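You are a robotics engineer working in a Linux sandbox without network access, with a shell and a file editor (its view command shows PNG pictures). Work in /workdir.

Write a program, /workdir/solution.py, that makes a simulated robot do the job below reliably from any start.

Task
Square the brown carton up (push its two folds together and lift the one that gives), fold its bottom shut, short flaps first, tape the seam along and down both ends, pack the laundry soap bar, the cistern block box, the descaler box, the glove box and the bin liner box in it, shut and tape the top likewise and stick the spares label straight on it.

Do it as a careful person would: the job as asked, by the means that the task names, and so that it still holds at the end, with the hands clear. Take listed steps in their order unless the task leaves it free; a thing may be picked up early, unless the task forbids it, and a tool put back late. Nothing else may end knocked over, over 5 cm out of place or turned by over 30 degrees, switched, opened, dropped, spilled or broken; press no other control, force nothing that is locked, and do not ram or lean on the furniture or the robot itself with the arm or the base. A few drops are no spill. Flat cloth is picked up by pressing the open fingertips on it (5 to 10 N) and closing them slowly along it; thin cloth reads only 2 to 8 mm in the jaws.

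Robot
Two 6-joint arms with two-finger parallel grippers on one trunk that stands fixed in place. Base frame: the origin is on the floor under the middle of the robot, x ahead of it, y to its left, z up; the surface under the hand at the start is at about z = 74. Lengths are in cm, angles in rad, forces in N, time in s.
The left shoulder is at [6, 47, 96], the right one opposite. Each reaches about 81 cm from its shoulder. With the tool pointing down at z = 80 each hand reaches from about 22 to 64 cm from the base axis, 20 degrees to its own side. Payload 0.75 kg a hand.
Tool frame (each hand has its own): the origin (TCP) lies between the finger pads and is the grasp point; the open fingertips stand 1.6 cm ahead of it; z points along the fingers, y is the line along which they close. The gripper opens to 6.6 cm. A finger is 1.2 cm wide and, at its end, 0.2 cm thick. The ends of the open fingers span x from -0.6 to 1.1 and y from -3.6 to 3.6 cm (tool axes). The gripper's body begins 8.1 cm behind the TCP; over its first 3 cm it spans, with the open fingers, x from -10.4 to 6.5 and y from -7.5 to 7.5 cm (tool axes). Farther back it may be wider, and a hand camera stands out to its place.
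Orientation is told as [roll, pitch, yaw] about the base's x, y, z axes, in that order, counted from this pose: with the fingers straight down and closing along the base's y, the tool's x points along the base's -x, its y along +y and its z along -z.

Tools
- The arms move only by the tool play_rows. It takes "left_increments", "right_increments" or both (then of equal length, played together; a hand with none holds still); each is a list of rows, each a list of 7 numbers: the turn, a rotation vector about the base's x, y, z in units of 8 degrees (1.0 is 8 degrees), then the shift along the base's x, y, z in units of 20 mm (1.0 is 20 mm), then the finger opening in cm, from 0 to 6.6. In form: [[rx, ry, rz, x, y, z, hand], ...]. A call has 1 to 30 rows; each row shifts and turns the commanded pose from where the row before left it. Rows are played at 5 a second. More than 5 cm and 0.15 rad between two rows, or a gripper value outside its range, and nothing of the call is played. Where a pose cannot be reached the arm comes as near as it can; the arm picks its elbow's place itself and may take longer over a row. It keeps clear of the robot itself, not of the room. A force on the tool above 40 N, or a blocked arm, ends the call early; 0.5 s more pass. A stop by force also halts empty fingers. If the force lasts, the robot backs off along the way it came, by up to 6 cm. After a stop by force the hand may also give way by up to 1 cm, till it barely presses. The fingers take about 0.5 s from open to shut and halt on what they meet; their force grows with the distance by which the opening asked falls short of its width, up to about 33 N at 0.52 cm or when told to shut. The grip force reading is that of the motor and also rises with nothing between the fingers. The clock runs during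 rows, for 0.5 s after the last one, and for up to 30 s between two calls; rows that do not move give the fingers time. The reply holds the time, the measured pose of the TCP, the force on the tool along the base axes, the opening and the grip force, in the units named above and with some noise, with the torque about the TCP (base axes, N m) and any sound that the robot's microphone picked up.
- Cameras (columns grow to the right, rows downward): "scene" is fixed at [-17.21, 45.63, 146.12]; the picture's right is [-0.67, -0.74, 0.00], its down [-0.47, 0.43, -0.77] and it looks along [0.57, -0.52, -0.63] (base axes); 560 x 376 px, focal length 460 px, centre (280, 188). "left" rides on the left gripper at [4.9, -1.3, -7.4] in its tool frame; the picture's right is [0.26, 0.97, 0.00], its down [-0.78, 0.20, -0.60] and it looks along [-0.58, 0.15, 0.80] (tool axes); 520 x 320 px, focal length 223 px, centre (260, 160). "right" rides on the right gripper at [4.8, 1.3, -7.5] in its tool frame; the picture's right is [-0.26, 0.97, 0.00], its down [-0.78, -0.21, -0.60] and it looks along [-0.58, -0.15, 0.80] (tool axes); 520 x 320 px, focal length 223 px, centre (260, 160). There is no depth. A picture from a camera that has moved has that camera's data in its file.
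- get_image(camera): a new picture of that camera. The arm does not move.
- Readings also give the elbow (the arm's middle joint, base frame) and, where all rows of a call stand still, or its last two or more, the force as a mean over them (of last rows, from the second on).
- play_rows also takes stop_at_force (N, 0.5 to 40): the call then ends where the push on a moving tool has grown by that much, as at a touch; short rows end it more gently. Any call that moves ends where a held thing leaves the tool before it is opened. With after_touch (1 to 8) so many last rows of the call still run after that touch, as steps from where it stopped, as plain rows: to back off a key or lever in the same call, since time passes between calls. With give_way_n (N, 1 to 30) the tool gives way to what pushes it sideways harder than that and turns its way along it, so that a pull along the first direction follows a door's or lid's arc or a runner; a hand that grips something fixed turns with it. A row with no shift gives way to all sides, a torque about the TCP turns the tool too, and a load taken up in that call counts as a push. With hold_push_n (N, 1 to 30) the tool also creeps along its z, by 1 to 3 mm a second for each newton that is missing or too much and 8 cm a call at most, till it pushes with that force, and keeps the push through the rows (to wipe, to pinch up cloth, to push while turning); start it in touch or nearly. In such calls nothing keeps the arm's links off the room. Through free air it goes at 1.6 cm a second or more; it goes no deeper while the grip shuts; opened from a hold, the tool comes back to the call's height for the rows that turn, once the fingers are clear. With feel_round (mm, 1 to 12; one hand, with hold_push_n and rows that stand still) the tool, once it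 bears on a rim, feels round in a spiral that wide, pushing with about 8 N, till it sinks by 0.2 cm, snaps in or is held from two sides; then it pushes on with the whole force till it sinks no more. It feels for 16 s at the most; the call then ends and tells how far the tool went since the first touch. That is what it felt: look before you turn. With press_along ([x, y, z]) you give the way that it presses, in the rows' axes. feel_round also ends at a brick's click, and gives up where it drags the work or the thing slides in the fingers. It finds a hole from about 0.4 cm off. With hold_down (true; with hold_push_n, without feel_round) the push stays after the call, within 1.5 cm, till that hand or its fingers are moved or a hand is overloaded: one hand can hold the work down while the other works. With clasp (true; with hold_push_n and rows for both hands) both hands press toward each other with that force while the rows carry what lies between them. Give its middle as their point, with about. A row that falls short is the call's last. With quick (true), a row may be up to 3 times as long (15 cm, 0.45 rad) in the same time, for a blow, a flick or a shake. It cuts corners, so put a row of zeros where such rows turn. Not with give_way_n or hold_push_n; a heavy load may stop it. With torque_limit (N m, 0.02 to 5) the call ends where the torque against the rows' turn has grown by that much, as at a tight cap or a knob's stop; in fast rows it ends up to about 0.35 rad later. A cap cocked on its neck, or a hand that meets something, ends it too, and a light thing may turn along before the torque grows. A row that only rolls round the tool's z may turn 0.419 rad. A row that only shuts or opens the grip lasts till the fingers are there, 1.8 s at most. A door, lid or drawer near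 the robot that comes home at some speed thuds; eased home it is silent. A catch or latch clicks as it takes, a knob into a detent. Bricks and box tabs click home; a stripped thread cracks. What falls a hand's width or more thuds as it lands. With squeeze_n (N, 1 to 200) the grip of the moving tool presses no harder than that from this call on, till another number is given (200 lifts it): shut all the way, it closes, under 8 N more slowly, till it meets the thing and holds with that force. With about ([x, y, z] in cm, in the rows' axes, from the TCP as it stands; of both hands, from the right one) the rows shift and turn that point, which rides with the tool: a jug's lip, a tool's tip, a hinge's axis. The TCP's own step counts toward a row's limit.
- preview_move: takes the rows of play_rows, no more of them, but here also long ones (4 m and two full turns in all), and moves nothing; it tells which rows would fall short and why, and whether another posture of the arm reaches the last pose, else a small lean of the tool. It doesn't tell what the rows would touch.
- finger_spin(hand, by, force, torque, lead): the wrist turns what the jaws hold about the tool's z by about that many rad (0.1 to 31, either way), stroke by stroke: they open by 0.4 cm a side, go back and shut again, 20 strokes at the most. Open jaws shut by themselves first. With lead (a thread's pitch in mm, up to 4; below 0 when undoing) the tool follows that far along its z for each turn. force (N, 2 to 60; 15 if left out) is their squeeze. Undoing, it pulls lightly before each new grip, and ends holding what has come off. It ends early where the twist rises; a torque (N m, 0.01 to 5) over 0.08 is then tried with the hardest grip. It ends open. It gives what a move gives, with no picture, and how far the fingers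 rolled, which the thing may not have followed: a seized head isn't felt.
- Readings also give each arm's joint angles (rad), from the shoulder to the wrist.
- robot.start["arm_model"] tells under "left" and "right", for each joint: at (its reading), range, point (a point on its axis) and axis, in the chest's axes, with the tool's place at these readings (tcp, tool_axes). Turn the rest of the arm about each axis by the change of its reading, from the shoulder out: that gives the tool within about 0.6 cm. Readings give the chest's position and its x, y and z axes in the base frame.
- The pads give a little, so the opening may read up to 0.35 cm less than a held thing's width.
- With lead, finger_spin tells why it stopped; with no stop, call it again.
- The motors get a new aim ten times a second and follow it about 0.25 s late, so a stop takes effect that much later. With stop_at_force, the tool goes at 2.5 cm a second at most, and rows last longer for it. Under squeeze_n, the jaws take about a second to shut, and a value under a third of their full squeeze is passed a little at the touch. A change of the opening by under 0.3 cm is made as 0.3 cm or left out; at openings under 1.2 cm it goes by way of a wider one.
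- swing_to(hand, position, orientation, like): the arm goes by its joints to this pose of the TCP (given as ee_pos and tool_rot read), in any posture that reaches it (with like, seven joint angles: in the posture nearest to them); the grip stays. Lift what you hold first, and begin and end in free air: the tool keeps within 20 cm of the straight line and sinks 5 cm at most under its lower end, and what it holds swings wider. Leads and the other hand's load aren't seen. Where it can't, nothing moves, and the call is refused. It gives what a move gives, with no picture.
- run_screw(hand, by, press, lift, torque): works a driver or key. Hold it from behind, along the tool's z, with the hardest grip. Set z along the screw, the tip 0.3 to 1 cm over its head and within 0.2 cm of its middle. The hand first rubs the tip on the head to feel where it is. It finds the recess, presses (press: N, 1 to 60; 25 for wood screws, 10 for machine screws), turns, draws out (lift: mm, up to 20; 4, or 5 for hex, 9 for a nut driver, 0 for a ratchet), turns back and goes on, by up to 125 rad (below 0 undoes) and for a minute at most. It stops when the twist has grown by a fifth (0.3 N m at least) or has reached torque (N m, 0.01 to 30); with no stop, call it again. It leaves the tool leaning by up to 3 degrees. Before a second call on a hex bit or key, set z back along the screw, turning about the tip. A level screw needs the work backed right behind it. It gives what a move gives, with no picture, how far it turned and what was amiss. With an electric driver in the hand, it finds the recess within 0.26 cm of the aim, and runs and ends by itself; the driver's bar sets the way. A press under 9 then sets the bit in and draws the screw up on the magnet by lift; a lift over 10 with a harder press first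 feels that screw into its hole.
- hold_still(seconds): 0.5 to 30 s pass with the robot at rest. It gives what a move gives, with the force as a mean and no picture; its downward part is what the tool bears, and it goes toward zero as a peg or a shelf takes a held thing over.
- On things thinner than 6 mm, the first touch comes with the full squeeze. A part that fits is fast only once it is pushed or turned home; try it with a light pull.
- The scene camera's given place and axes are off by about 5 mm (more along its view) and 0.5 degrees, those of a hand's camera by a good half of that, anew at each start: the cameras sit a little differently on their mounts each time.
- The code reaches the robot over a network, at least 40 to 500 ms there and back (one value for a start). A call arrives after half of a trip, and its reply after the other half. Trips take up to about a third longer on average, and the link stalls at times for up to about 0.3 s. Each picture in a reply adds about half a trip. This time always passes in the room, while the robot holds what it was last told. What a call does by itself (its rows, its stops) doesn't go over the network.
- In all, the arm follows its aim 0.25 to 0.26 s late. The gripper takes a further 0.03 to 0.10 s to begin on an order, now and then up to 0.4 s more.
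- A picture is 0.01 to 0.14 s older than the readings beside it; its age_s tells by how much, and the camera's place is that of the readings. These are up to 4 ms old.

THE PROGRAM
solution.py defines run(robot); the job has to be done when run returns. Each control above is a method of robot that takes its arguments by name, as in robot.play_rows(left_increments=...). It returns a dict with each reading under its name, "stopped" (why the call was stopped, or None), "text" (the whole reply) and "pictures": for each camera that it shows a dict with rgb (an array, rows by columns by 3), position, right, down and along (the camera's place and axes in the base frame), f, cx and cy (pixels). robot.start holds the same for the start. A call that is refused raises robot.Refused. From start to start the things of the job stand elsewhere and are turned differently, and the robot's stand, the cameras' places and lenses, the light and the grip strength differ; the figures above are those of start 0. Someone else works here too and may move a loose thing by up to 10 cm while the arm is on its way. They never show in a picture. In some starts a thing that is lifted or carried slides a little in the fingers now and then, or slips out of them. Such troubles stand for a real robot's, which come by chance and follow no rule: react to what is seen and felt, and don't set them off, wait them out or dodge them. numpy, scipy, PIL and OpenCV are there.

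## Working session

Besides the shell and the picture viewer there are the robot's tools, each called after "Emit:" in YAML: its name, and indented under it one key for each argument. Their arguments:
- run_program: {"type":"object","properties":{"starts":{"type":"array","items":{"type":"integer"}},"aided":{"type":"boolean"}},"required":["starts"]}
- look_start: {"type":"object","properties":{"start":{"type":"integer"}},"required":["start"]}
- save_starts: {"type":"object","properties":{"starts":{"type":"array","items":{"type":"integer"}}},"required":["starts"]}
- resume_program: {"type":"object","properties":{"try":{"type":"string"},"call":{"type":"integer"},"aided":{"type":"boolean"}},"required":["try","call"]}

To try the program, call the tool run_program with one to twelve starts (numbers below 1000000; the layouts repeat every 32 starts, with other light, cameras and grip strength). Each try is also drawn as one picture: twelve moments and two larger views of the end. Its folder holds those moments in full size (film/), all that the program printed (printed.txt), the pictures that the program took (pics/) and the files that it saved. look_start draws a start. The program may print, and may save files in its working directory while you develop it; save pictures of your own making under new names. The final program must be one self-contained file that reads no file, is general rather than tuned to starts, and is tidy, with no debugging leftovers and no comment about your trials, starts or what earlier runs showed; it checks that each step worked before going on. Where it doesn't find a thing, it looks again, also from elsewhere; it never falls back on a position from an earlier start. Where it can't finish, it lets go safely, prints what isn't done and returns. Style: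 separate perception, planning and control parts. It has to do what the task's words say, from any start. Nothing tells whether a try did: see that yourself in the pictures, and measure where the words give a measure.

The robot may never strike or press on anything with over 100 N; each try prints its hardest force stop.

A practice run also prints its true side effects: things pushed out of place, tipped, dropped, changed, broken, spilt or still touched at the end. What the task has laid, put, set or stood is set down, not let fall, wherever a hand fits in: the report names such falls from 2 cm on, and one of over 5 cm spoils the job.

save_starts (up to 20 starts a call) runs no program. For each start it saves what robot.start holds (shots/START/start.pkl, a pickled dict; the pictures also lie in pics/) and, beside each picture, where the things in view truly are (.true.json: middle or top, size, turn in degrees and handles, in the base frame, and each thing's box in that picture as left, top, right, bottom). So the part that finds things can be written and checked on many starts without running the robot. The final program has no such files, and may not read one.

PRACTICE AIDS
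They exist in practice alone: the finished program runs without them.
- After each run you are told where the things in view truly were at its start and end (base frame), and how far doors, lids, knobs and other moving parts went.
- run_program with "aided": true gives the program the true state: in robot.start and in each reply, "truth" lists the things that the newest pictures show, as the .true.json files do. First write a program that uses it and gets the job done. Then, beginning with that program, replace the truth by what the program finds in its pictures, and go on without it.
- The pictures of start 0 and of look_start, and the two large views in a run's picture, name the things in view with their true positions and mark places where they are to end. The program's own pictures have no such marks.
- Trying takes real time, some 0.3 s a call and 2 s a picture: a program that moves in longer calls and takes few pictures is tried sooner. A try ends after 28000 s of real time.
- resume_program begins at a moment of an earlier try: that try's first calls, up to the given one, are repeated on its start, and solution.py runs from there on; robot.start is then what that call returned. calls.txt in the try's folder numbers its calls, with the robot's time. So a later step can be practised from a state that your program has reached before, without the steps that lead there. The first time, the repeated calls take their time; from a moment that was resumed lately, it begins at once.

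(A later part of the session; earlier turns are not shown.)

```bash
cd /workdir && cat src/f_job.py | head -520
```

```text
# ======================================================================
# The job
# ======================================================================

# Tape that is being stuck down is heard to rip off the roll, once in about 2.5 cm.
LEAST_RIPS = {"far end": 2, "far half": 3, "near half": 4, "corner": 0, "near end": 1}


class Job:
    """The steps of the job, each made of looking, planning, moving and checking."""

    def __init__(self, robot):
        self.world = World()
        self.body = Body(robot, self.world)
        self.eyes, self.arm = Eyes(self.body, self.world), self.body.arm
        self.reserved, self.places, self.gun_held = [], {}, GUN_IN_TOOL
        self.put_back = {}

    def steps(self):
        return [("look the table over", self.look_over),
                ("square the carton up", self.square_up),
                ("stand it on end", self.stand_up),
                *self.shutting("bottom", 140, 78),
                ("tip it over", self.tip_over),
                ("set it upright", self.set_upright),
                *((f"pack the {name}", partial(self.pack, name)) for name in ITEMS),
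                *self.shutting("top", 130, 66),
                ("stick the label on", self.stick_label),
                ("see that the label is straight", self.inspect),
                ("leave the tape gun as it lay", self.turn_gun_back)]

    def look_over(self):
        self.eyes.survey()
        self.places = carton_places(self.world)
        self.reserved = [gun_way(self.world.things[GUN]), work_way(*self.places.values())]
        self.places[GUN] = self.world.things[GUN]

    def approach(self, name, hand, paths, choose=lambda frame: None):
        """Put the open fingers round a thing, looking at it before and after the last stretch: it may be moved meanwhile.

        paths(frame, choose(frame)) are that stretch and the path that is to follow. Gives the frame and the choice.
        """
        for _ in range(5):
            choice = choose(self.world.things[name])
            self.body.travel(hand, sum(paths(self.world.things[name], choice), []))
            if found := self.eyes.glance(name, hand):
                self.world.things[name], path = found, paths(found, choice)[0]
                if self.body.probe(hand, path) and self.eyes.glance(name, hand):
                    return found, choice
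                self.body.move(hand, path[0])
            self.eyes.find(name, hand)
        raise Failure(f"the fingers do not get round the {name}")

    def release(self, hand, opening):
        self.body.grip(hand, opening, squeeze_n=200)
        self.arm[hand].bear()
        self.put_back.pop(hand, None)

    # The small boxes

    def pick(self, name, grips, most=np.inf):
        """Lift a small box by the easiest of some grips, if it costs no more than `most`; gives that grip."""
        hand = ITEMS[name].hand
        arm = self.arm[hand]

        def grip_for(block):
            grip, _, cost = plan_grip(self.world, name, block, grips)
            if cost > most:
                raise Setback(f"the {name} is hemmed in")
            return grip
        item, chosen = self.approach(name, hand, lambda block, grip: [item_reach(block, *grip)], grip_for)
        if np.abs(self.body.grip(hand, 0, squeeze_n=14) - item.size[1:]).min() > 0.5:
            raise Setback(f"the {name} is not between the fingers")
        arm.bear(arm.at.into(item.surface()))
        self.put_back[hand] = partial(self.set_down, name, item, chosen)
        self.body.nudge(hand, 7 * Z)
        return chosen

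    def set_down(self, name, spot, grip):
        hand, path = ITEMS[name].hand, [shifted(pose, 0.1 * Z, 0) for pose in item_reach(spot, *grip)]
        self.body.travel(hand, descent(path[-1], 7), [name])
        self.body.move(hand, path[-1])
        self.release(hand, OPEN)
        self.world.things[name] = spot
        self.body.move(hand, path[0]._replace(grip=OPEN))

    def park(self, name, ways=(), depth=0):
        """Set a small box aside, off some ways and so that it can be gripped for packing."""
        hand = ITEMS[name].hand
        grip, way, _ = plan_grip(self.world, name, self.world.things[name], ANY_GRIP)
        for other in way.blocked_by(self.world) if depth < 1 else ():
            self.park(other, [way, *ways], depth + 1)
        self.body.rest(OTHER[hand])
        grip = self.pick(name, ANY_GRIP)
        self.set_down(name, plan_parking(self.world, name, grip, [*ways, *self.reserved]), grip)
        self.world.things[name] = self.eyes.glance(name, hand) or self.eyes.find(name, hand)

    def make_room(self, *ways):
        """Take the small boxes off some ways; True if any was on them."""
        blocking = [(name, way) for way in ways for name in way.blocked_by(self.world)]
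        for name, way in blocking:
            if name in way.blocked_by(self.world):
                self.park(name, ways)
        return bool(blocking)

    def put_in(self, name):
        hand = ITEMS[name].hand
        self.eyes.watch()
        self.shift_carton(self.places["packing"])
        paths = packing_paths(footing(self.world.things[CARTON]), name)
        self.body.rest(OTHER[hand])
        if plan_grip(self.world, name, self.eyes.find(name, hand), packing_grips(name))[2] > EASY:
            self.park(name)
        self.pick(name, packing_grips(name), EASY)
        self.body.travel(hand, sum(paths.values(), []), [name])
        self.body.follow({hand: paths["in"] + paths["down"]})
        if self.arm[hand].give[2] > 1.2:
            self.body.follow({hand: paths["down"][::-1] + paths["down"]})
        self.release(hand, paths["out"][0].grip)
        self.body.follow({hand: paths["out"]})

    def pack(self, name):
        if not self.eyes.sees_packed(name):
            self.put_in(name)
            if not self.eyes.sees_packed(name):
                raise Setback(f"the {name} is not in the carton")
        del self.world.things[name]

    # Erecting and moving the carton

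    def slide_flat(self, goal):
        """One stroke of the fingertips on the flat carton."""
        paths = sliding_paths(self.world.things[FLAT], goal)
        for hand in reversed(paths):
            self.body.travel(hand, descent(paths[hand][0], 6) + paths[hand])
            self.body.move(hand, paths[hand][0], free=True)
            self.body.feel(hand, TABLE)
        self.body.follow({hand: dragged(path, self.arm[hand].want.p[2]) for hand, path in paths.items()}, hold_push_n=8)
        self.body.follow({hand: descent(self.arm[hand].want, 6)[::-1] for hand in paths})

    def place_flat(self):
        """Make room to open the carton, sliding it if need be; gives the plan for opening it."""
        goal = None
        for _ in range(12):
            flat = self.eyes.find_flat()
            option, way, cost = plan_squaring(self.world, self.places["bottom"])
            if cost >= FEASIBLE and (goal is None or alike(flat, goal, 3, 5)):
                goal, slide, _ = plan_sliding(self.world, self.places["bottom"])
            if self.make_room(way if cost < FEASIBLE else slide, *self.reserved):
                continue
            if cost < FEASIBLE:
                return option
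            self.slide_flat(goal)
        raise Failure("there is no room to open the carton")

    def square_up(self):
        bed, skew = self.place_flat()
        keys = squaring_keys(self.world.things[FLAT], bed, skew)
        for hand in HANDS[::-1]:
            self.body.travel(hand, sweep(partial(fold_pose, hand), sum(keys.values(), [])))
        self.work_folds(keys["reach"], free=True)
        self.work_folds(keys["lower"])
        for hand in HANDS:
            self.body.feel_table(hand)
        self.work_folds(keys["ready"])
        self.prise(keys["meet"], keys["prise"])
        self.work_folds(keys["catch"], step=0.25)
        if self.work_folds(keys["bend"]) < fold_distance(keys["bend"][-1]):
            raise Setback("the carton has slipped from between the hands")
        self.body.wait(3)
        self.work_folds(keys["lay"])
        self.work_folds(keys["leave"])
        del self.world.things[FLAT]
        self.eyes.watch(lying_tube(bed))

    def work_folds(self, keys, step=0.8, **options):
        """Take both hands through some keys; gives the distance between their fingertips."""
        self.body.follow(sweep_both(fold_pose, keys, step), **options)
        return np.linalg.norm(self.arm["left"].lowest_tip - self.arm["right"].lowest_tip)

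    def prise(self, meet, lift):
        """Push the folds together and lift the right one. It gives only if both are pushed at the height of their creases."""
        before = self.work_folds(meet)
        for _ in range(4):
            if max(abs(arm.give[2]) for arm in self.arm.values()) < 0.1:
                break
            for arm in self.arm.values():
                arm.learn_height()
            self.work_folds(meet[::-1])
            before = self.work_folds(meet)
        if not 0.35 < before - self.work_folds(lift) < 1.4:
            self.work_folds([key._replace(squeeze=min(key.squeeze, 3)) for key in (meet + lift)[::-1]])
            raise Setback("the carton does not open")

    def pinch(self, reach, onward, needed=True):
        self.body.travel("right", reach + onward)
        self.body.follow({"right": reach}, free=True)
        if not 0.1 < self.body.grip("right", 0) < 0.8 and needed:
            raise Setback("the carton's flap is not between the fingers")

    def carry(self, path, goal):
        """Pinch the carton by a long flap and take it along a path. If it slips out, it lands on the old side or the new one."""
        before, ready = self.world.things[CARTON], shifted(path[0], Z - 6 * path[0].R[:, 2], OPEN)
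        self.pinch([ready] + line(ready, path[0]._replace(grip=OPEN)), path)
        with suppress(Setback):
            self.body.follow({"right": path})
        self.body.grip("right", 3)
        self.body.nudge("right", np.clip(104 - self.arm["right"].at.p[2], 2, 8) * Z)
        if self.eyes.watch(goal, before).R[2] @ goal.R[2] < 0.5:
            raise Setback("the carton has slipped out of the fingers")

    def stand_up(self):
        tube, goal = self.world.things[CARTON], self.places["bottom"]
        self.carry(standing_way(footing(tube, -HALF_WIDTH * tube.across), goal), upturned(goal))

    def shift_carton(self, goal, slack=1.8):
        for _ in range(3):
            carton = self.world.things[CARTON]
            if alike(footing(carton), goal, slack, 2.2 * slack) or carton.flaps[2] > UPRIGHT:
                return
            self.carry(dragging(carton, goal), Carton((*goal.p[:2], carton.p[2]), goal.R, carton.skirt, carton.flaps, carton.shear))

    def tip_over(self):
        before = self.world.things[CARTON]
        rest = upright(41, before.p[1], TABLE, before.yaw)
        keys = tipping_keys(before.rim, rest)
        for hand in HANDS:
            self.body.travel(hand, sweep(partial(clasp_pose, hand), sum(keys.values(), [])))
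        for stage in keys:
            self.body.follow(sweep_both(clasp_pose, keys[stage]), free=stage == "reach")
        if self.eyes.watch(on_end(rest), before).R[2, 2] > 0.5:
            raise Setback("the carton has slipped from between the hands")

    def set_upright(self):
        goal = self.places["packing"]
        self.carry(righting(footing(self.world.things[CARTON]), goal), on_bottom(goal))

    # Shutting and taping

    def shutting(self, side, bend, lean):
        return [(f"fold the near {side} flap", partial(self.fold_short_flap, side, -1, bend)),
                (f"fold the far {side} flap", partial(self.fold_short_flap, side, 1, bend)),
                (f"fold and tape the long {side} flaps", partial(self.shut_and_tape, side, lean)),
                ("lay the tape gun down", self.return_gun)]

    def shut_and_tape(self, side, lean):
        self.shift_carton(self.places[side])
        self.shut_long_flaps()
        step_aside = [long_flap_path(self.world.things[CARTON], "left", "aside")]
        self.attempt(partial(self.tape_seam, lean, step_aside), ["right"])
        self.body.rest("left")

    def fold_short_flap(self, side, end, bend):
        """A flap that has been bent before need not be pinched: the fingers push it on."""
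        self.shift_carton(self.places[side], 1.8 if end < 0 else 4)
        carton, flap = self.world.things[CARTON], int(end > 0)
        paths = short_flap_paths(carton, end, bend)
        self.pinch(paths["reach"], paths["over"] + paths["back"], needed=not carton.flaps[flap])
        carton.flaps[flap] = UPRIGHT
        self.body.follow({"right": paths["over"]})
        self.body.wait(6)
        if carton.rim.into(self.arm["right"].lowest_tip)[2] > 0:
            raise Setback("a short flap does not fold")
        self.body.follow({"right": paths["back"]})
        carton.flaps[flap] = 65
        self.eyes.watch()

    def shut_long_flaps(self):
        """Fold the left flap while the right hand keeps the short ones down, then the right; the left hand holds both."""
        def path(hand, *stages):
            return long_flap_path(self.world.things[CARTON], hand, *stages)
        carton = self.world.things[CARTON]
        wedging = wedge_paths(carton) if carton.flaps[2] < UPRIGHT else {}
        if wedging:
            self.body.travel("right", wedging["reach"] + wedging["in"])
            self.body.follow({"right": wedging["reach"]}, free=True)
        self.body.travel("left", path("left", "draw", "crease", "hold", "both", "aside"))
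        if wedging:
            self.body.follow({"right": wedging["in"]})
        self.body.follow({"left": path("left", "draw")})
        if wedging:
            self.body.follow({"right": wedging["out"]})
        self.body.follow({"left": path("left", "crease")})
        self.body.wait(4)
        self.body.follow({"left": path("left", "hold")})
        self.world.things[CARTON].flaps[[0, 1, 3]] = 90
        self.eyes.watch(hands=["right"])
        self.body.travel("right", path("right", "draw", "crease", "hold"))
        self.body.follow({"right": path("right", "draw", "crease")})
        self.body.wait(4)
        self.body.follow({"right": path("right", "hold")})
        self.body.follow({"left": path("left", "both")})
        self.body.nudge("right", 6 * Z - 4 * Y)
        self.world.things[CARTON].flaps[:] = 90
        self.eyes.watch(hands=["right"])

    def move_gun(self, path_of, choose, squeeze=200):
        """Grip the gun and follow path_of(gun, choose(gun)); gives where it lay and the choice."""
        def paths(*given):
            return advance(path_of(*given)[0]._replace(grip=5)), path_of(*given)
        gun, choice = self.approach(GUN, "right", paths, choose)
        if abs(self.body.grip("right", 0, squeeze_n=squeeze) - 2.1) > 0.4:
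            raise Setback("the tape gun is not between the fingers")
        self.body.follow({"right": path_of(gun, choice)})
        return gun, choice

    def leave_gun(self, lying):
        self.release("right", 5)
        self.world.things[GUN] = lying
        self.body.nudge("right", 8 * Z)

    def fetch_gun(self, home):
        gun, how = self.move_gun(lambda gun, how: gun_hoisting(gun, *how), partial(plan_fetching, self.world, home), 12)
        arm, down = self.arm["right"], fetching_paths(gun, home, *how)[1]
        arm.bear(arm.at.into(arm.at.p + span((-6, -6, -27), (6, 6, -9)).surface()), GUN_WEIGHT)
        self.body.travel("right", down, [GUN])
        self.body.follow({"right": down})
        self.leave_gun(home)

    def settle_gun(self, turn_for):
        """See to it that the gun lies at its place, and turn it there by turn_for(gun)."""
        home = self.places[GUN]
        if not alike(self.eyes.find(GUN, "right"), home, 5, 45):
            self.fetch_gun(home)
            self.eyes.watch(hands=["right"])
            if not alike(self.eyes.find(GUN, "right"), home, 5, 45):
                raise Setback("the tape gun does not lie at its place")
        if turn_for(self.world.things[GUN]):
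            self.leave_gun(gun_turned(*self.move_gun(gun_turning, turn_for)))

    def turn_gun_back(self):
        def turn_for(gun):
            angle = wrap(self.places[GUN].yaw - gun.yaw)
            return angle * (abs(angle) > 20)
        self.settle_gun(turn_for)
        self.body.rest("right")

    def take_gun(self):
        def hold_for(gun):
            if gun_turn(gun):
                raise Setback("the tape gun does not lie as it did")
            return GUN_IN_TOOL
        self.settle_gun(gun_turn)
        gun, arm = self.move_gun(gun_raising, hold_for)[0], self.arm["right"]
        arm.bear(GUN_IN_TOOL.out(GUN_BODY), GUN_WEIGHT)
        self.gun_held, self.put_back["right"] = GUN_IN_TOOL, partial(self.lower_gun, gun)
        self.body.nudge("right", 8 * Z)
        self.put_back["right"] = partial(self.lay_gun, gun, arm.q)
        self.body.drive("right", gun_swing(), 0)

    def check_gun(self):
        """See that the gun is still in the hand and, unless it is canted between the jaws, whether it has slid there."""
        arm = self.arm["right"]
        if abs(arm.opening - 2.2) > 0.5:
            raise Setback("the tape gun has slipped out of the fingers")
        if arm.opening < 2.25:
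            views = [self.eyes.view(camera) for camera in ("right", "scene")]
            self.gun_held = find_held(gun_shape, arm.at, GUN_IN_TOOL, views, 0.5) or self.gun_held
        arm.bear(self.gun_held.out(GUN_BODY), GUN_WEIGHT, self.gun_held.out(ROLLER))

    def return_gun(self):
        if "right" in self.put_back:
            self.put_back["right"]()
        self.eyes.watch()

    def lay_gun(self, home, over_home):
        arm, (outside, taping) = self.arm["right"], gun_swing()
        self.body.nudge("right", np.clip(self.world.things[CARTON].rim.p[2] + 10 - arm.at.out(arm.load)[:, 2].min(), 0, 10) * Z)
        self.body.travel("right", [Pose(*forward("right", taping)[:2], 0)], [GUN], taping)
        if not self.body.drive("right", [taping, outside, over_home], 0):
            raise Setback("the right arm is held up on its way")
        self.put_back["right"] = partial(self.lower_gun, home)
        self.lower_gun(home)

    def lower_gun(self, home):
        self.check_gun()
        down = gun_lowering(home, self.gun_held, self.arm["right"].q)
        self.body.move("right", down[0], free=True)
        self.body.follow({"right": down})
        self.leave_gun(home)

    def tape_seam(self, lean, step_aside):
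        """Lay a strip; halfway, the holding hand takes the path that is left in `step_aside`.

        A strip with a gap is laid anew, with the roller a little to one side where the gap was.
        """
        self.take_gun()
        self.check_gun()
        rim, misses = self.world.things[CARTON].rim, dict.fromkeys(LEAST_RIPS, 0)
        self.body.travel("right", taping_path(rim, GUN_IN_TOOL, sum(taping_keys(rim, lean, {}).values(), [])), [GUN])
        while max(misses.values()) < 5:
            self.check_gun()
            if not alike(self.gun_held, GUN_IN_TOOL, 3, 13):
                raise Setback("the tape gun has slid in the fingers")
            keys = taping_keys(rim, lean, {stage: (0, -0.8, 0.8)[n % 3] for stage, n in misses.items()})
            for stage, stroke in keys.items():
                if stage in ("far half", "near end"):
                    self.check_gun()
                if stage == "near half" and step_aside:
                    self.body.follow({"left": step_aside.pop()})
                if self.roll(rim, stroke) < LEAST_RIPS.get(stage, -1):
                    break
            else:
                self.body.nudge("left", 7 * Z + 3 * Y)
                return
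            caught = np.linalg.norm(self.arm["right"].give) > 3
            self.roll(rim, taping_return(keys, stage))
            if caught:
                raise Setback("the roller has caught on the carton")
            misses[stage] += 1
        raise Failure("the tape does not stick")

    def roll(self, rim, keys):
        """Take the gun through some keys; gives the number of rips heard, or -1 if the tape snapped before its end.

        The holding hand takes up the roller's push on an end wall.
        """
        stroke, hold, along = taping_path(rim, self.gun_held, keys), self.arm["left"].want, rim.R[:, 0]
        paths, pushes = {"right": stroke}, [pose.push @ along for pose in stroke]
        if np.abs(pushes).max() > 2:
            paths["left"] = [hold._replace(push=hold.push - push * along - abs(push) * Z) for push in np.clip(pushes, -3, 3)]
        self.body.heard = ""
        self.body.follow(paths)
        if abs(keys[-1].along) > 14:
            self.body.settle("right")
        return -1 if "snap" in self.body.heard and keys[-1].height > -3 else self.body.heard.split("snap")[0].count("rip")

    # The label

    def stick_label(self):
        goal = label_place(self.world.things[CARTON].rim)
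        if LABEL in self.world.things:
            self.lay_label(goal)
        for hand, path in (("left", label_paths(goal)["hold"]), ("right", rubbing_paths(goal)["rub"])):
            if np.linalg.norm(self.arm[hand].at.p - path[0].p) > 8:
                self.body.travel(hand, descent(path[0], 6) + path)
            self.body.follow({hand: path})
        self.body.nudge("left", 6 * Z)

    def lay_label(self, goal):
        """Peel the label off its feeder and tack it down."""
        arm = self.arm["left"]
        self.body.rest("right")
        self.eyes.find(LABEL, "left")
        label = self.approach(LABEL, "left", lambda at, _: (label_paths(at)["reach"], label_paths(at)["peel"]))[0]
        self.body.grip("left", 0)
        self.body.follow({"left": label_paths(label)["peel"]})
        laying, rubbing = label_paths(goal), rubbing_paths(goal)
        arm.bear(span((-4, -5, 0), (4, 5, 12)).surface())
        self.body.travel("left", descent(laying["lay"][0], 4) + laying["lay"] + laying["leave"], [LABEL])
        self.body.move("left", laying["lay"][0])
        views = self.eyes.tour("right", overhead_poses("right", goal.out((2, -6, 5))), 2) + [self.eyes.view("scene")]
        seen = find_held(band_shape, arm.at, LABEL_IN_TOOL, views, 0.3)
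        if not seen:
            raise Setback("the label is not in the fingers")
        if not alike(seen, LABEL_IN_TOOL, 1.5, 1.8):
            laying = {stage: regripped(path, LABEL_IN_TOOL, seen) for stage, path in laying.items()}
        arm.bear()
        del self.world.things[LABEL]
        self.body.travel("right", sum(rubbing.values(), []))
        self.body.follow({"left": laying["lay"]})
        self.body.follow({"right": rubbing["tack"]})
        self.body.grip("left", 1.5)
        self.body.follow({"left": laying["leave"]})

    def inspect(self):
        rim = self.eyes.watch().rim
        self.body.rest("left")
        views = self.eyes.tour("right", overhead_poses("right", rim.p), 2)
        self.body.rest("right")
        label = find_label(views + [self.eyes.view("scene")], WALL + 0.45, CARD)
        if not label or not alike(label, rim, HALF_WIDTH - LABEL_WIDTH / 2 + 1, 8):
            raise Failure("the label does not lie straight on the carton")

    # Setbacks

    def attempt(self, step, hands=HANDS):
        for _ in range(3):
            try:
                return step()
            except Setback as setback:
                print(f"Trying again: {setback}.")
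                self.let_go(hands)
                if CARTON in self.world.things:
                    self.eyes.watch(hands=hands)
        step()

    def let_go(self, hands=HANDS):
        """Put down what the hands hold and take them clear."""
        for hand in hands:
            arm = self.arm[hand]
            if hand in self.put_back and self.body.grip(hand, 0) > 1:
                self.put_back[hand]()
            self.release(hand, arm.grip if arm.push.any() else min(OPEN, arm.opening + 2))
            self.body.nudge(hand, 5 * Z - 3 * arm.want.R[:, 2])
        for hand in hands:
            self.body.rest(hand)


def run(robot):
    job = Job(robot)
    steps = job.steps()
    try:
        while steps:
            job.attempt(steps[0][1])
            steps.pop(0)
    except (Failure, robot.Refused) as failure:
        print(f"Given up: {failure}. Not done: {'; '.join(name for name, _ in steps)}.")
        with suppress(Failure, robot.Refused):
            job.let_go()
    else:
        print("The carton is packed, taped and labelled.")
```

```bash
cd /workdir && cat src/e_control.py
```

```text
# ======================================================================
# Control
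# ======================================================================

class Arm:
    """One arm: where it is meant to be, where it is read to be, and what it was told.

    The joints trail their aim by their friction and sag under their weight, so the
    aim is put ahead of the wanted pose by as much.
    """

    def __init__(self, hand, reading, calibration):
        self.hand, self.calibration = hand, calibration
        self.bear()
        self.slack, self.push = np.zeros(6), np.zeros(3)
        self.read(reading)
        self.grip = self.opening if reading[hand + "_grip_force"] < 3 else 0.0
        self.restart()
        self.aim = self.aim_for(self.q)

    def bear(self, load=None, weight=0.0, contact=np.zeros(3)):
        """Note what the hand holds: its points and the one that it pushes with, in the tool's frame, and its weight."""
        self.load, self.weight, self.contact = load, weight, contact

    def read(self, reading):
        self.opening, self.force = reading[self.hand + "_opening"], vec(*reading[self.hand + "_contact_force"])
        R = Rotation.from_euler("xyz", reading[self.hand + "_tool_rot"]).as_matrix() @ DOWN
        self.read_pose = Frame(reading[self.hand + "_ee_pos"], R)
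        self.q_read = np.delete(reading[self.hand + "_joint angles"], 2)
        self.at = self.calibration.on_arm(self.hand, self.q_read, self.read_pose)

    @property
    def want(self):
        return Pose(*forward(self.hand, self.q)[:2], self.grip, self.push)

    @property
    def give(self):
        """How far something holds the tool off its wanted place."""
        return self.at.p - self.want.p

    @property
    def lowest_tip(self):
        return min(self.at.out([(0, side * self.opening / 2, TIP) for side in (1, -1)]), key=lambda p: p[2])

    def aim_for(self, q):
        p, R, points, axes = forward(self.hand, q)
        sag = GRAVITY_SAG * np.cross(axes, p - points)[:, 2]
        torque = np.cross(axes, p + R @ self.contact - points) @ self.push
        if self.weight:
            torque += np.cross(axes, p + R @ self.load.mean(0) - points)[:, 2] * self.weight
        ahead = FRICTION_LAG * self.slack + sag + torque / STIFFNESS
        p, R = forward(self.hand, q + ahead - self.calibration.offset[self.hand])[:2]
        return Frame(p - self.calibration.foot[self.hand], R)

    def row_to(self, q, grip, push=np.zeros(3)):
        self.push = push
        self.slack = np.clip(self.slack + (q - self.q) / np.radians(0.1), -1, 1)
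        aim = self.aim_for(q)
        turn, shift = to_rotvec(aim.R @ self.aim.R.T), aim.p - self.aim.p
        part = 1 / max(1, np.linalg.norm(turn) / 0.148, np.linalg.norm(shift) / 4.9)
        self.aim = Frame(self.aim.p + part * shift, from_rotvec(part * turn) @ self.aim.R)
        self.q, self.grip = q, float(np.clip(grip, 0, OPEN))
        return [*(np.degrees(part * turn) / 8).tolist(), *(part * shift / 2).tolist(), self.grip]

    def learn_offset(self):
        """In free air, what is left of the error is an error in the recorded aim."""
        twist = to_rotvec(self.at.R @ self.want.R.T)
        gain = 1.0 if np.linalg.norm(self.give) > 0.4 else 0.6
        self.aim = Frame(self.aim.p + gain * self.give, from_rotvec(gain * twist) @ self.aim.R)

    def learn_height(self):
        self.aim = Frame(self.aim.p + 0.8 * self.give * Z, self.aim.R)

    def restart(self):
        """Take the place where the arm has stopped as the wanted one."""
        q = self.q_read + self.calibration.offset[self.hand]
        self.q, self.aim = (track(self.hand, [self.at], q) or [q])[0], self.read_pose


class Body:
    """Both arms, moved along paths of poses."""

    def __init__(self, robot, world):
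        self.robot, self.world, self.calibration = robot, world, Calibration()
        self.arm = {hand: Arm(hand, robot.start, self.calibration) for hand in HANDS}
        self.reply, self.heard = robot.start, ""

    def adopt(self, calibration):
        self.calibration = calibration
        for arm in self.arm.values():
            arm.calibration, aim = calibration, arm.aim
            arm.read(self.reply)
            arm.restart()
            arm.aim = aim

    def picture(self, camera):
        picture = self.robot.get_image(camera=camera)["pictures"][camera]
        return self.calibration.correct(View(camera, picture, self.arm[camera].q_read if camera in HANDS else None))

    def take(self, reply):
        self.reply = reply
        self.heard += str(reply.get("heard") or "")
        for arm in self.arm.values():
            arm.read(reply)

    def play(self, runs, free=False, **options):
        """Play runs of (joint angles, grip) by hand; True if all of it was played."""
        length = max(len(run) for run in runs.values())
        calls = int(np.ceil(length / 30))
        for part in np.array_split(np.arange(length), calls):
            rows = {hand + "_increments": [self.arm[hand].row_to(*run[min(k, len(run) - 1)]) for k in part]
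                    for hand, run in runs.items()}
            self.take(self.robot.play_rows(**rows, **options))
            if self.reply["stopped"] or "out of reach" in self.reply["text"]:
                for hand in HANDS if self.reply["stopped"] else runs:
                    self.arm[hand].restart()
                return False
        for hand in runs:
            if free:
                self.arm[hand].learn_offset()
            elif "hold_push_n" in options:
                self.arm[hand].restart()
        return True

    def follow(self, paths, **options):
        """Follow a path of poses with each named hand, at the same time."""
        runs, lead_in = {}, {hand: line(self.arm[hand].want, path[0]) for hand, path in paths.items()}
        longest = max(map(len, lead_in.values()))
        for hand, path in paths.items():
            path = lead_in[hand] + lead_in[hand][-1:] * (longest - len(lead_in[hand])) + path[1:]
            joints = track(hand, path, self.arm[hand].q)
            if joints is None:
                raise Setback(f"the {hand} arm cannot follow its path")
            runs[hand] = [(q, pose.grip, pose.push) for q, pose in zip(joints, path)]
        played = self.play(runs, **options)
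        if not played and "stop_at_force" not in options:
            raise Setback(f"a move ended early ({self.reply['stopped'] or 'out of reach'})")
        return played

    def probe(self, hand, path):
        """Follow a path unless something is in the way. The first stretch only turns the joints' friction round."""
        self.follow({hand: path[:2]})
        return self.follow({hand: path[2:]}, stop_at_force=16)

    def move(self, hand, pose, step=1.5, **options):
        return self.follow({hand: line(self.arm[hand].want, pose, step)}, **options)

    def settle(self, hand):
        """In free air, bring the tool to its wanted place."""
        arm = self.arm[hand]
        if np.linalg.norm(arm.give) > 3:
            raise Setback(f"the {hand} arm is held up on its way")
        arm.learn_offset()
        self.grip(hand, arm.grip)

    def nudge(self, hand, by):
        arm = self.arm[hand]
        path = line(arm.want, shifted(arm.want, by))
        joints = loose_track(hand, [pose.p for pose in path], arm.q)
        self.play({hand: [(q, pose.grip, pose.push) for q, pose in zip(joints, path)]})
        if self.reply["stopped"]:
            raise Setback(f"a move ended early ({self.reply['stopped']})")

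    def grip(self, hand, opening, **options):
        self.play({hand: [(self.arm[hand].q, opening, self.arm[hand].push)] * (8 if options else 3)}, **options)
        return self.arm[hand].opening

    def feel(self, hand, lowest):
        """Lower the fingertips bit by bit until they touch; gives their height."""
        arm, free = self.arm[hand], self.arm[hand].force[2]
        while arm.force[2] < free + 7 and arm.lowest_tip[2] - arm.give[2] > lowest:
            self.nudge(hand, -0.2 * Z)
        return arm.lowest_tip[2]

    def feel_table(self, hand):
        """A fingertip that rests on the table tells the arm's own height best."""
        error = TABLE - self.feel(hand, TABLE - 1.2)
        if abs(error) > 0.6:
            raise Setback(f"the {hand} hand does not feel the table")
        self.calibration.foot[hand] += error * Z
        self.arm[hand].read(self.reply)

    def wait(self, seconds):
        self.take(self.robot.hold_still(seconds=seconds))

    def room(self, hand, grip, ignore):
        other = self.arm[OTHER[hand]]
        balls = body_balls(other.hand, other.q, other.grip, other.load)
        return Room(hand, self.world.obstacles(ignore), balls, grip, self.arm[hand].load)

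    def swing(self, hand, q):
        arm = self.arm[hand]
        aim = arm.aim_for(q)
        try:
            self.take(self.robot.swing_to(hand=hand, position=aim.p.tolist(), like=np.insert(q, 2, 0).tolist(),
                                          orientation=Rotation.from_matrix(aim.R @ DOWN).as_euler("xyz").tolist()))
        except self.robot.Refused:
            return False
        if self.reply["stopped"]:
            arm.restart()
            raise Setback(f"a swing ended early ({self.reply['stopped']})")
        arm.q, arm.aim = q, aim
        return True

    def drive(self, hand, stops, grip):
        """Go through joint-space stops. Rows cannot tell how a straight wrist is to bend, so a swing takes it past."""
        run = [q for a, b in zip([self.arm[hand].q, *stops], stops) for q in joint_steps(hand, a, b)]
        while run:
            first, past = straight_stretch(run)
            if first and not self.play({hand: [(q, grip) for q in run[:first]]}):
                return False
            if first == len(run):
                break
            landed = next((k for k in range(past, len(run))[:7:2] if self.swing(hand, run[k])), None)
            if landed is None or landed == len(run) - 1:
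                return self.play({hand: [(q, grip) for q in run[landed or first:]]})
            run = run[landed:]
        return True

    def travel(self, hand, path, ignore=(), like=None):
        """Go through free air to the beginning of a path, in a posture fit for all of it and like some other."""
        arm, grip = self.arm[hand], path[0].grip
        room = self.room(hand, grip, ignore)
        for _ in range(3):
            near = arm.q if like is None else like
            goals = sorted(entries(hand, path), key=lambda q: np.abs(q - near).sum() + 3 * (q[4] * near[4] < 0))
            route = next(filter(None, (room.route(arm.q, goal) for goal in goals if room.clearance(goal) > 0)), None)
            if route is None:
                raise Failure(f"the {hand} arm finds no way to where it has to go")
            if self.drive(hand, route[1:], grip) and np.linalg.norm(arm.give) < 3:
                arm.learn_offset()
                if np.abs(arm.q_read - arm.q).max() < 0.5:
                    return
            if self.reply["stopped"]:
                break
            arm.restart()
        raise Setback(f"the {hand} arm is held up on its way")

    def rest(self, hand):
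        self.travel(hand, [Pose(vec(30, 0, 104) + 46 * SIDE[hand], DOWN, OPEN)])

    def can_reach(self, hand, pose):
        return any(self.room(hand, pose.grip, ()).clearance(q) > 2 for q in postures(hand, pose))


class Eyes:
    """Takes the cameras to where they see a thing, and keeps the world up to date."""

    FINDERS = {FLAT: find_flat, GUN: find_gun, LABEL: find_label, **{name: partial(find_item, name) for name in ITEMS}}
    SHIFTS = (0 * X, 4 * X + 2 * Z, 5 * Z - 3 * X)

    def __init__(self, body, world):
        self.body, self.world, self.white = body, world, {}

    def view(self, camera):
        view = self.body.picture(camera)
        return view.balance(self.white[camera]) if self.white else view

    def tour(self, hand, poses, most=None):
        """Views from those of the poses that the hand can reach."""
        views = []
        for pose in poses:
            if len(views) != most and self.body.can_reach(hand, pose):
                self.body.travel(hand, [pose])
                views.append(self.view(hand))
        return views

    def look_around(self, shift):
        views = []
        for hand in HANDS:
            self.body.rest(OTHER[hand])
            views += self.tour(hand, [shifted(pose, shift) for pose in survey_poses(hand)])
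        self.body.rest("right")
        return views + [self.view("scene")]

    def survey(self):
        """Calibrate the arms and cameras on pictures from all around, and find everything in them."""
        views, missing = [], ["table"]
        for shift in self.SHIFTS:
            views += self.look_around(shift)
            try:
                calibration, spots = calibrate(views)
            except Setback:
                continue
            self.body.adopt(calibration)
            views = [calibration.correct(view) for view in views]
            self.white = {name: table_colour([view for view in views if view.name == name]) for name in (*HANDS, "scene")}
            views = [view.balance(self.white[view.name]) for view in views]
            found = {LEAFLET: find_leaflet(spots), **{name: find(views) for name, find in self.FINDERS.items()}}
            missing = [name for name in found if found[name] is None]
            if not missing:
                self.world.things, self.world.table = {FEEDER: found[LABEL], **found}, find_table(views)
                return
        raise Failure(f"the {missing[0]} is not to be seen")

    def glance(self, name, hand):
        """Where a thing is, if the hand's camera sees it from here about where it was."""
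        return find_near(SHAPES[name], self.world.things[name], [self.view(hand)])

    def look_for(self, name, hand, poses, most=None):
        found = self.FINDERS[name](self.tour(hand, poses, most) + [self.view("scene")])
        if found and self.world.on_table([found.p], -5):
            self.world.things[name] = found
        return self.world.things[name] is found

    def find(self, name, hand):
        """Look down on a thing. If it is not where it was, search the hand's half of the table first."""
        for shift in self.SHIFTS + self.SHIFTS[:2]:
            place = self.world.things[name].p
            if not self.look_for(name, hand, overhead_poses(hand, place + shift), 2):
                self.look_for(name, hand, [shifted(pose, shift) for pose in survey_poses(hand)])
            elif np.linalg.norm(self.world.things[name].p - place) < 11:
                return self.world.things[name]
        raise Failure(f"the {name} is not to be seen")

    def find_flat(self):
        """Which way round the flat carton lies is hard to tell from a few views, so it is taken to be as before."""
        before = self.world.things[FLAT]
        self.body.rest("left")
        found = self.find(FLAT, "right")
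        self.world.things[FLAT] = upright(*found.p, before.yaw + wrap(found.yaw - before.yaw, 180))
        return self.world.things[FLAT]

    def sees_packed(self, name):
        carton = self.world.things[CARTON]
        self.body.rest("left")
        views = self.tour("right", look_in_poses(carton.rim), 1)
        return any(area_inside(carton, ITEMS[name].colour, view) > 10 for view in views)

    def watch(self, guess=None, *others, hands=HANDS):
        """Find the erected carton near where it is expected, or else standing in one of some other ways."""
        guess = self.world.things[CARTON] = guess or self.world.things[CARTON]
        views = []
        for shift in (0 * X, 6 * X - 4 * Z):
            for hand in hands[::-1]:
                views += self.tour(hand, [shifted(pose, shift) for pose in watch_poses(hand, guess.rim.p)], 2)
            views.append(self.view("scene"))
            if found := find_carton([guess, *others], [floor_ignored(view, self.world.near_edge) for view in views]):
                self.world.things[CARTON] = found
                return found
        raise Failure("the carton does not stand as it should")
```

```bash
cd /workdir && cat src/c_travel.py; sed -n '/^def gun_/,$p' src/d_site.py; cat dev/all
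```

```text
# ======================================================================
# Planning: free moves
# ======================================================================

def body_balls(hand, q, grip, load=None):
    """Centres and radii of balls that cover an arm, its gripper and its load."""
    p, R, points, _ = forward(hand, q)
    local = gripper_points(grip) if load is None else np.vstack([gripper_points(grip), load])
    links = np.vstack([np.linspace(points[0], points[2], 7)[4:], np.linspace(points[2], points[3], 8)[1:]])
    return np.vstack([local @ R.T + p, links]), np.r_[np.zeros(len(local)), np.full(len(links), 4.5)]


class Room:
    """What one arm has to keep clear of."""

    def __init__(self, hand, blocks, other_arm, grip, load):
        self.hand, self.grip, self.load = hand, grip, load
        self.blocks = [Block(shoulder(hand) - 6 * Z, np.eye(3), (16, 16, 20)), *blocks]
        self.other_arm = other_arm

    def clearance(self, q):
        centres, radii = body_balls(self.hand, q, self.grip, self.load)
        gaps = [centres[:, 2] - TABLE] + [b.distance(centres) for b in self.blocks]
        if self.other_arm is not None:
            gaps.append((cdist(centres, self.other_arm[0]) - self.other_arm[1]).min(1) - 2.0)
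        return (np.min(gaps, axis=0) - radii).min()

    def is_free(self, a, b, margin):
        """Whether the straight way in joint space keeps the margin, or what its ends have of it."""
        n = int(np.abs((b - a) * (60, 60, 45, 25, 25, 20)).sum() / 4) + 2
        first, last = (min(margin, self.clearance(q) - 0.3) for q in (a, b))
        order = sorted(range(1, n), key=lambda k: (k % 4, abs(k - n / 2)))
        return all(self.clearance(a + (b - a) * k / n) >= min(margin, first + 0.2 * (k - 1), last + 0.2 * (n - 1 - k))
                   for k in order)

    def route(self, start, goal, margin=2.5):
        """Joint-space waypoints from start to goal, or None."""
        if self.is_free(start, goal, margin):
            return [start, goal]
        stops = []
        for q in (start, goal):
            p, R = forward(self.hand, q)[:2]
            inward = unit((shoulder(self.hand) - p) * (1, 1, 0))
            for by in (6 * Z, -7 * R[:, 2], 10 * Z + 6 * inward, 18 * Z + 12 * inward, 8 * Z + 15 * SIDE[self.hand]):
                stops += postures(self.hand, Pose(p + by, R, 0))
        rng = np.random.default_rng(0)
        for spread in np.linspace(0.15, 0.7, 60):
            q = start + (goal - start) * rng.uniform() + rng.normal(0, spread, 6) - vec(0, 0.3, 0, 0, 0, 0)
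            stops.append(np.clip(q, JOINT_LOW + 0.25, JOINT_HIGH - 0.1))
        nodes = [start, goal] + [q for q in stops if abs(q[4]) > 0.3 and self.clearance(q) > margin + 0.5]
        cost = cdist(*[np.array(nodes) * (2, 2, 1.5, 0.7, 1, 0.5)] * 2) + 0.3
        checked = {(0, 1)}
        cost[0, 1] = np.inf
        for _ in range(300):
            before = csgraph.dijkstra(cost, indices=0, return_predecessors=True)[1]
            if before[1] < 0:
                return None
            chain = [1]
            while chain[0] != 0:
                chain.insert(0, before[chain[0]])
            for a, b in zip(chain, chain[1:]):
                if (a, b) not in checked and not self.is_free(nodes[a], nodes[b], margin):
                    cost[a, b] = np.inf
                    break
                checked.add((a, b))
            else:
                return [nodes[k] for k in chain]
        return None


def joint_steps(hand, a, b):
    """An eased run of joint angles from a (left out) to b, each step fit for a row."""
    n = 2
    while True:
        run = [a + (b - a) * (1 - np.cos(np.pi * k / n)) / 2 for k in range(n + 1)]
        poses = [forward(hand, q)[:2] for q in run]
        if np.abs(np.diff(run, axis=0)).max() < 0.2 and all(
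                np.linalg.norm(u[0] - v[0]) < 3.2 and np.trace(u[1] @ v[1].T) > 1 + 2 * np.cos(0.12)
                for u, v in zip(poses, poses[1:])):
            return run[1:]
        n += 1 + n // 6


def straight_stretch(run):
    """Where the wrist first comes nearly straight in a run of joint angles, and where it is past that."""
    bends = np.abs(np.array(run)[:, 4])
    first = next(iter(np.flatnonzero(bends < 0.22)), len(run))
    past = next((k for k in range(first, len(run)) if bends[k] > 0.22), len(run) - 1)
    return (first, past) if bends.min() < 0.12 or first < past < len(run) - 1 else (len(run), len(run))


class Way:
    """Paths of the hands and the points that their load passes: how freely the arms follow them, and what is in the way."""

    def __init__(self, paths, load=(), ignore=()):
        self.freedom, self.ignore = min(ease(hand, path) for hand, path in paths), ignore
        hands = np.array([gripper_points(pose.grip) @ pose.R.T + pose.p for _, path in paths for pose in path])
        self.headroom = hands[:, 2 * len(FINGER):, 2].min() - TABLE + 0.3
        self.points = np.vstack([*hands, *load])

    def gap(self, blocks):
        return min(block.distance(self.points).min() for block in blocks)

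    def blocked_by(self, world):
        return [name for name in ITEMS if name in world.things and name not in self.ignore and self.gap(world.bulk(name)) < 1]

    def cost(self, world):
        if self.freedom < 0.03:
            return np.inf
        room = min(self.headroom, self.gap(world.obstacles([*ITEMS, *self.ignore])))
        return 0.5 * len(self.blocked_by(world)) + 10 * max(0, 0.15 - self.freedom) + 4 * max(0, 1.3 - room) ** 2


def carried(block, path):
    """The points that a block passes when it rides with the tool from a path's first pose on."""
    held = Frame(*path[0][:2]).into(block.surface())
    return [Frame(*pose[:2]).out(held) for pose in path]


def easiest(world, options, way_of):
    """The option whose way costs least, that way and its cost. Options come in the order of preference."""
    best = None
    for option in options:
        way = way_of(option)
        cost = way.cost(world)
        if best is None or cost < best[2] - 0.05:
            best = option, way, cost
        if cost < 0.05:
            break
    return best
def gun_way(gun):
    turned = gun_turned(gun, gun_turn(gun))
    up = gun_raising(turned, GUN_IN_TOOL)[::3]
    return Way([("right", up)], [turned.out(GUN_BODY)] + [Frame(*pose[:2]).out(GUN_IN_TOOL.out(GUN_BODY)) for pose in up], [GUN])


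def fetching_paths(gun, home, along, turn, back):
    """Paths that hoist the gun from wherever it lies, and that lay it at its home the right side up."""
    return gun_hoisting(gun, along, turn, back), gun_hoisting(home, along, turn + 180 * (gun.R[2, 2] < 0), 4)[::-1]


def plan_fetching(world, home, gun):
    def way(option):
        passed = [tipped(gun, pitch, option[2] * pitch / 88).out(GUN_BODY) for pitch in (40, 65, 88)]
        return Way([("right", path[::2]) for path in fetching_paths(gun, home, *option)], passed, [GUN])
    return easiest(world, product((-10, -7), (0, 180), (12, 24, 0)), way)[0]


def plan_grip(world, name, item, grips):
    return easiest(world, grips, lambda grip: Way([(ITEMS[name].hand, item_reach(item, *grip))], ignore=[name, FLAT]))


def packing_grips(name):
    return [(SLOTS[name].ahead, SLOTS[name].tilt, turn) for turn in (0, 180)]


ANY_GRIP = [(ahead, tilt, turn) for tilt in (0, 15, -15, 30) for ahead in (0, 2, -2) for turn in (0, 180)]


def plan_parking(world, name, grip, reserved):
    """The nearest free spot where a small box is off the reserved ways and can be gripped for packing."""
    item, hand = world.things[name], ITEMS[name].hand
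    taken = np.vstack([way.points for way in reserved] + [block.surface(1) for block in world.obstacles([name])])
    taken = KDTree(taken[taken[:, 2] < TABLE + 6, :2])
    places = grid(upright(0, 0, item.p[2], 0), np.arange(24, 62, 2), np.arange(4, 82, 2) * SIDE[hand][1]).reshape(-1, 3)
    places = places[np.argsort(np.linalg.norm(places - item.p, axis=1))]
    for room in (3.5, 1.5):
        for place, turn in product(places[taken.query(places[:, :2])[0] > room + 2], (0, 30, -30, 60, -60, 90)):
            spot = Block(place, rot(Z, heading(place - shoulder(hand)) + turn - grip[2]), item.size)
            if (taken.query(spot.surface()[:, :2])[0].min() > room and world.on_table(spot.surface(20), 0.5)
                    and plan_grip(world, name, spot, [grip])[2] < 0.05
                    and plan_grip(world, name, spot, packing_grips(name))[2] < 0.05):
                return spot
    raise Failure(f"there is no room for the {name}")
#!/bin/bash
# all [RUN CALL STEP]: the whole job with retries
cd /workdir; dev/b $1 $2 <<F
def run(robot):
    J=job(robot)
    for k,(n,s) in enumerate(J.steps()):
        if k>=${3:-0} and k<${4:-99}: _spy.save(); print(_spy.n,'STEP',k); J.attempt(s)
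    print('DONE')
F
```

```bash
cd /workdir && awk '/STEP 11/{f=1} f' runs/151_start110/log.txt | cut -c1-260 | head -90
```

```text
476 STEP 11
476 pack descale
   c 488 5 (35.6 -4.7 -3) sh3 [0 0 3 8] e[-0.1  0.2 -0. ] y-3.0 bb90 fb90 lb90 rb90 lw88
  ! 504 ['stopped in row 6 (left hand): the held thing left the tool; the commanded pose is now the measured one']
Trying again: the left arm is held up on its way.
   c 522 5 (35.5 -4.7 -3) sh3 [0 0 3 8] e[-0.1  0.1 -0. ] y-3.0 bb90 fb90 lb90 rb90 lw88
522 pack descale
   c 534 5 (35.5 -4.7 -3) sh3 [0 0 3 8] e[-0.2  0.2 -0. ] y-3.0 bb90 fb90 lb90 rb90 lw88
EXC Failure('the left arm finds no way to where it has to go') [('run', 2576), ('attempt', 2394), ('g', 2486), ('g', 2486), ('pack', 2038), ('put_in', 2028), ('pick', 1985), ('approach', 1959), ('travel', 1800)]
```

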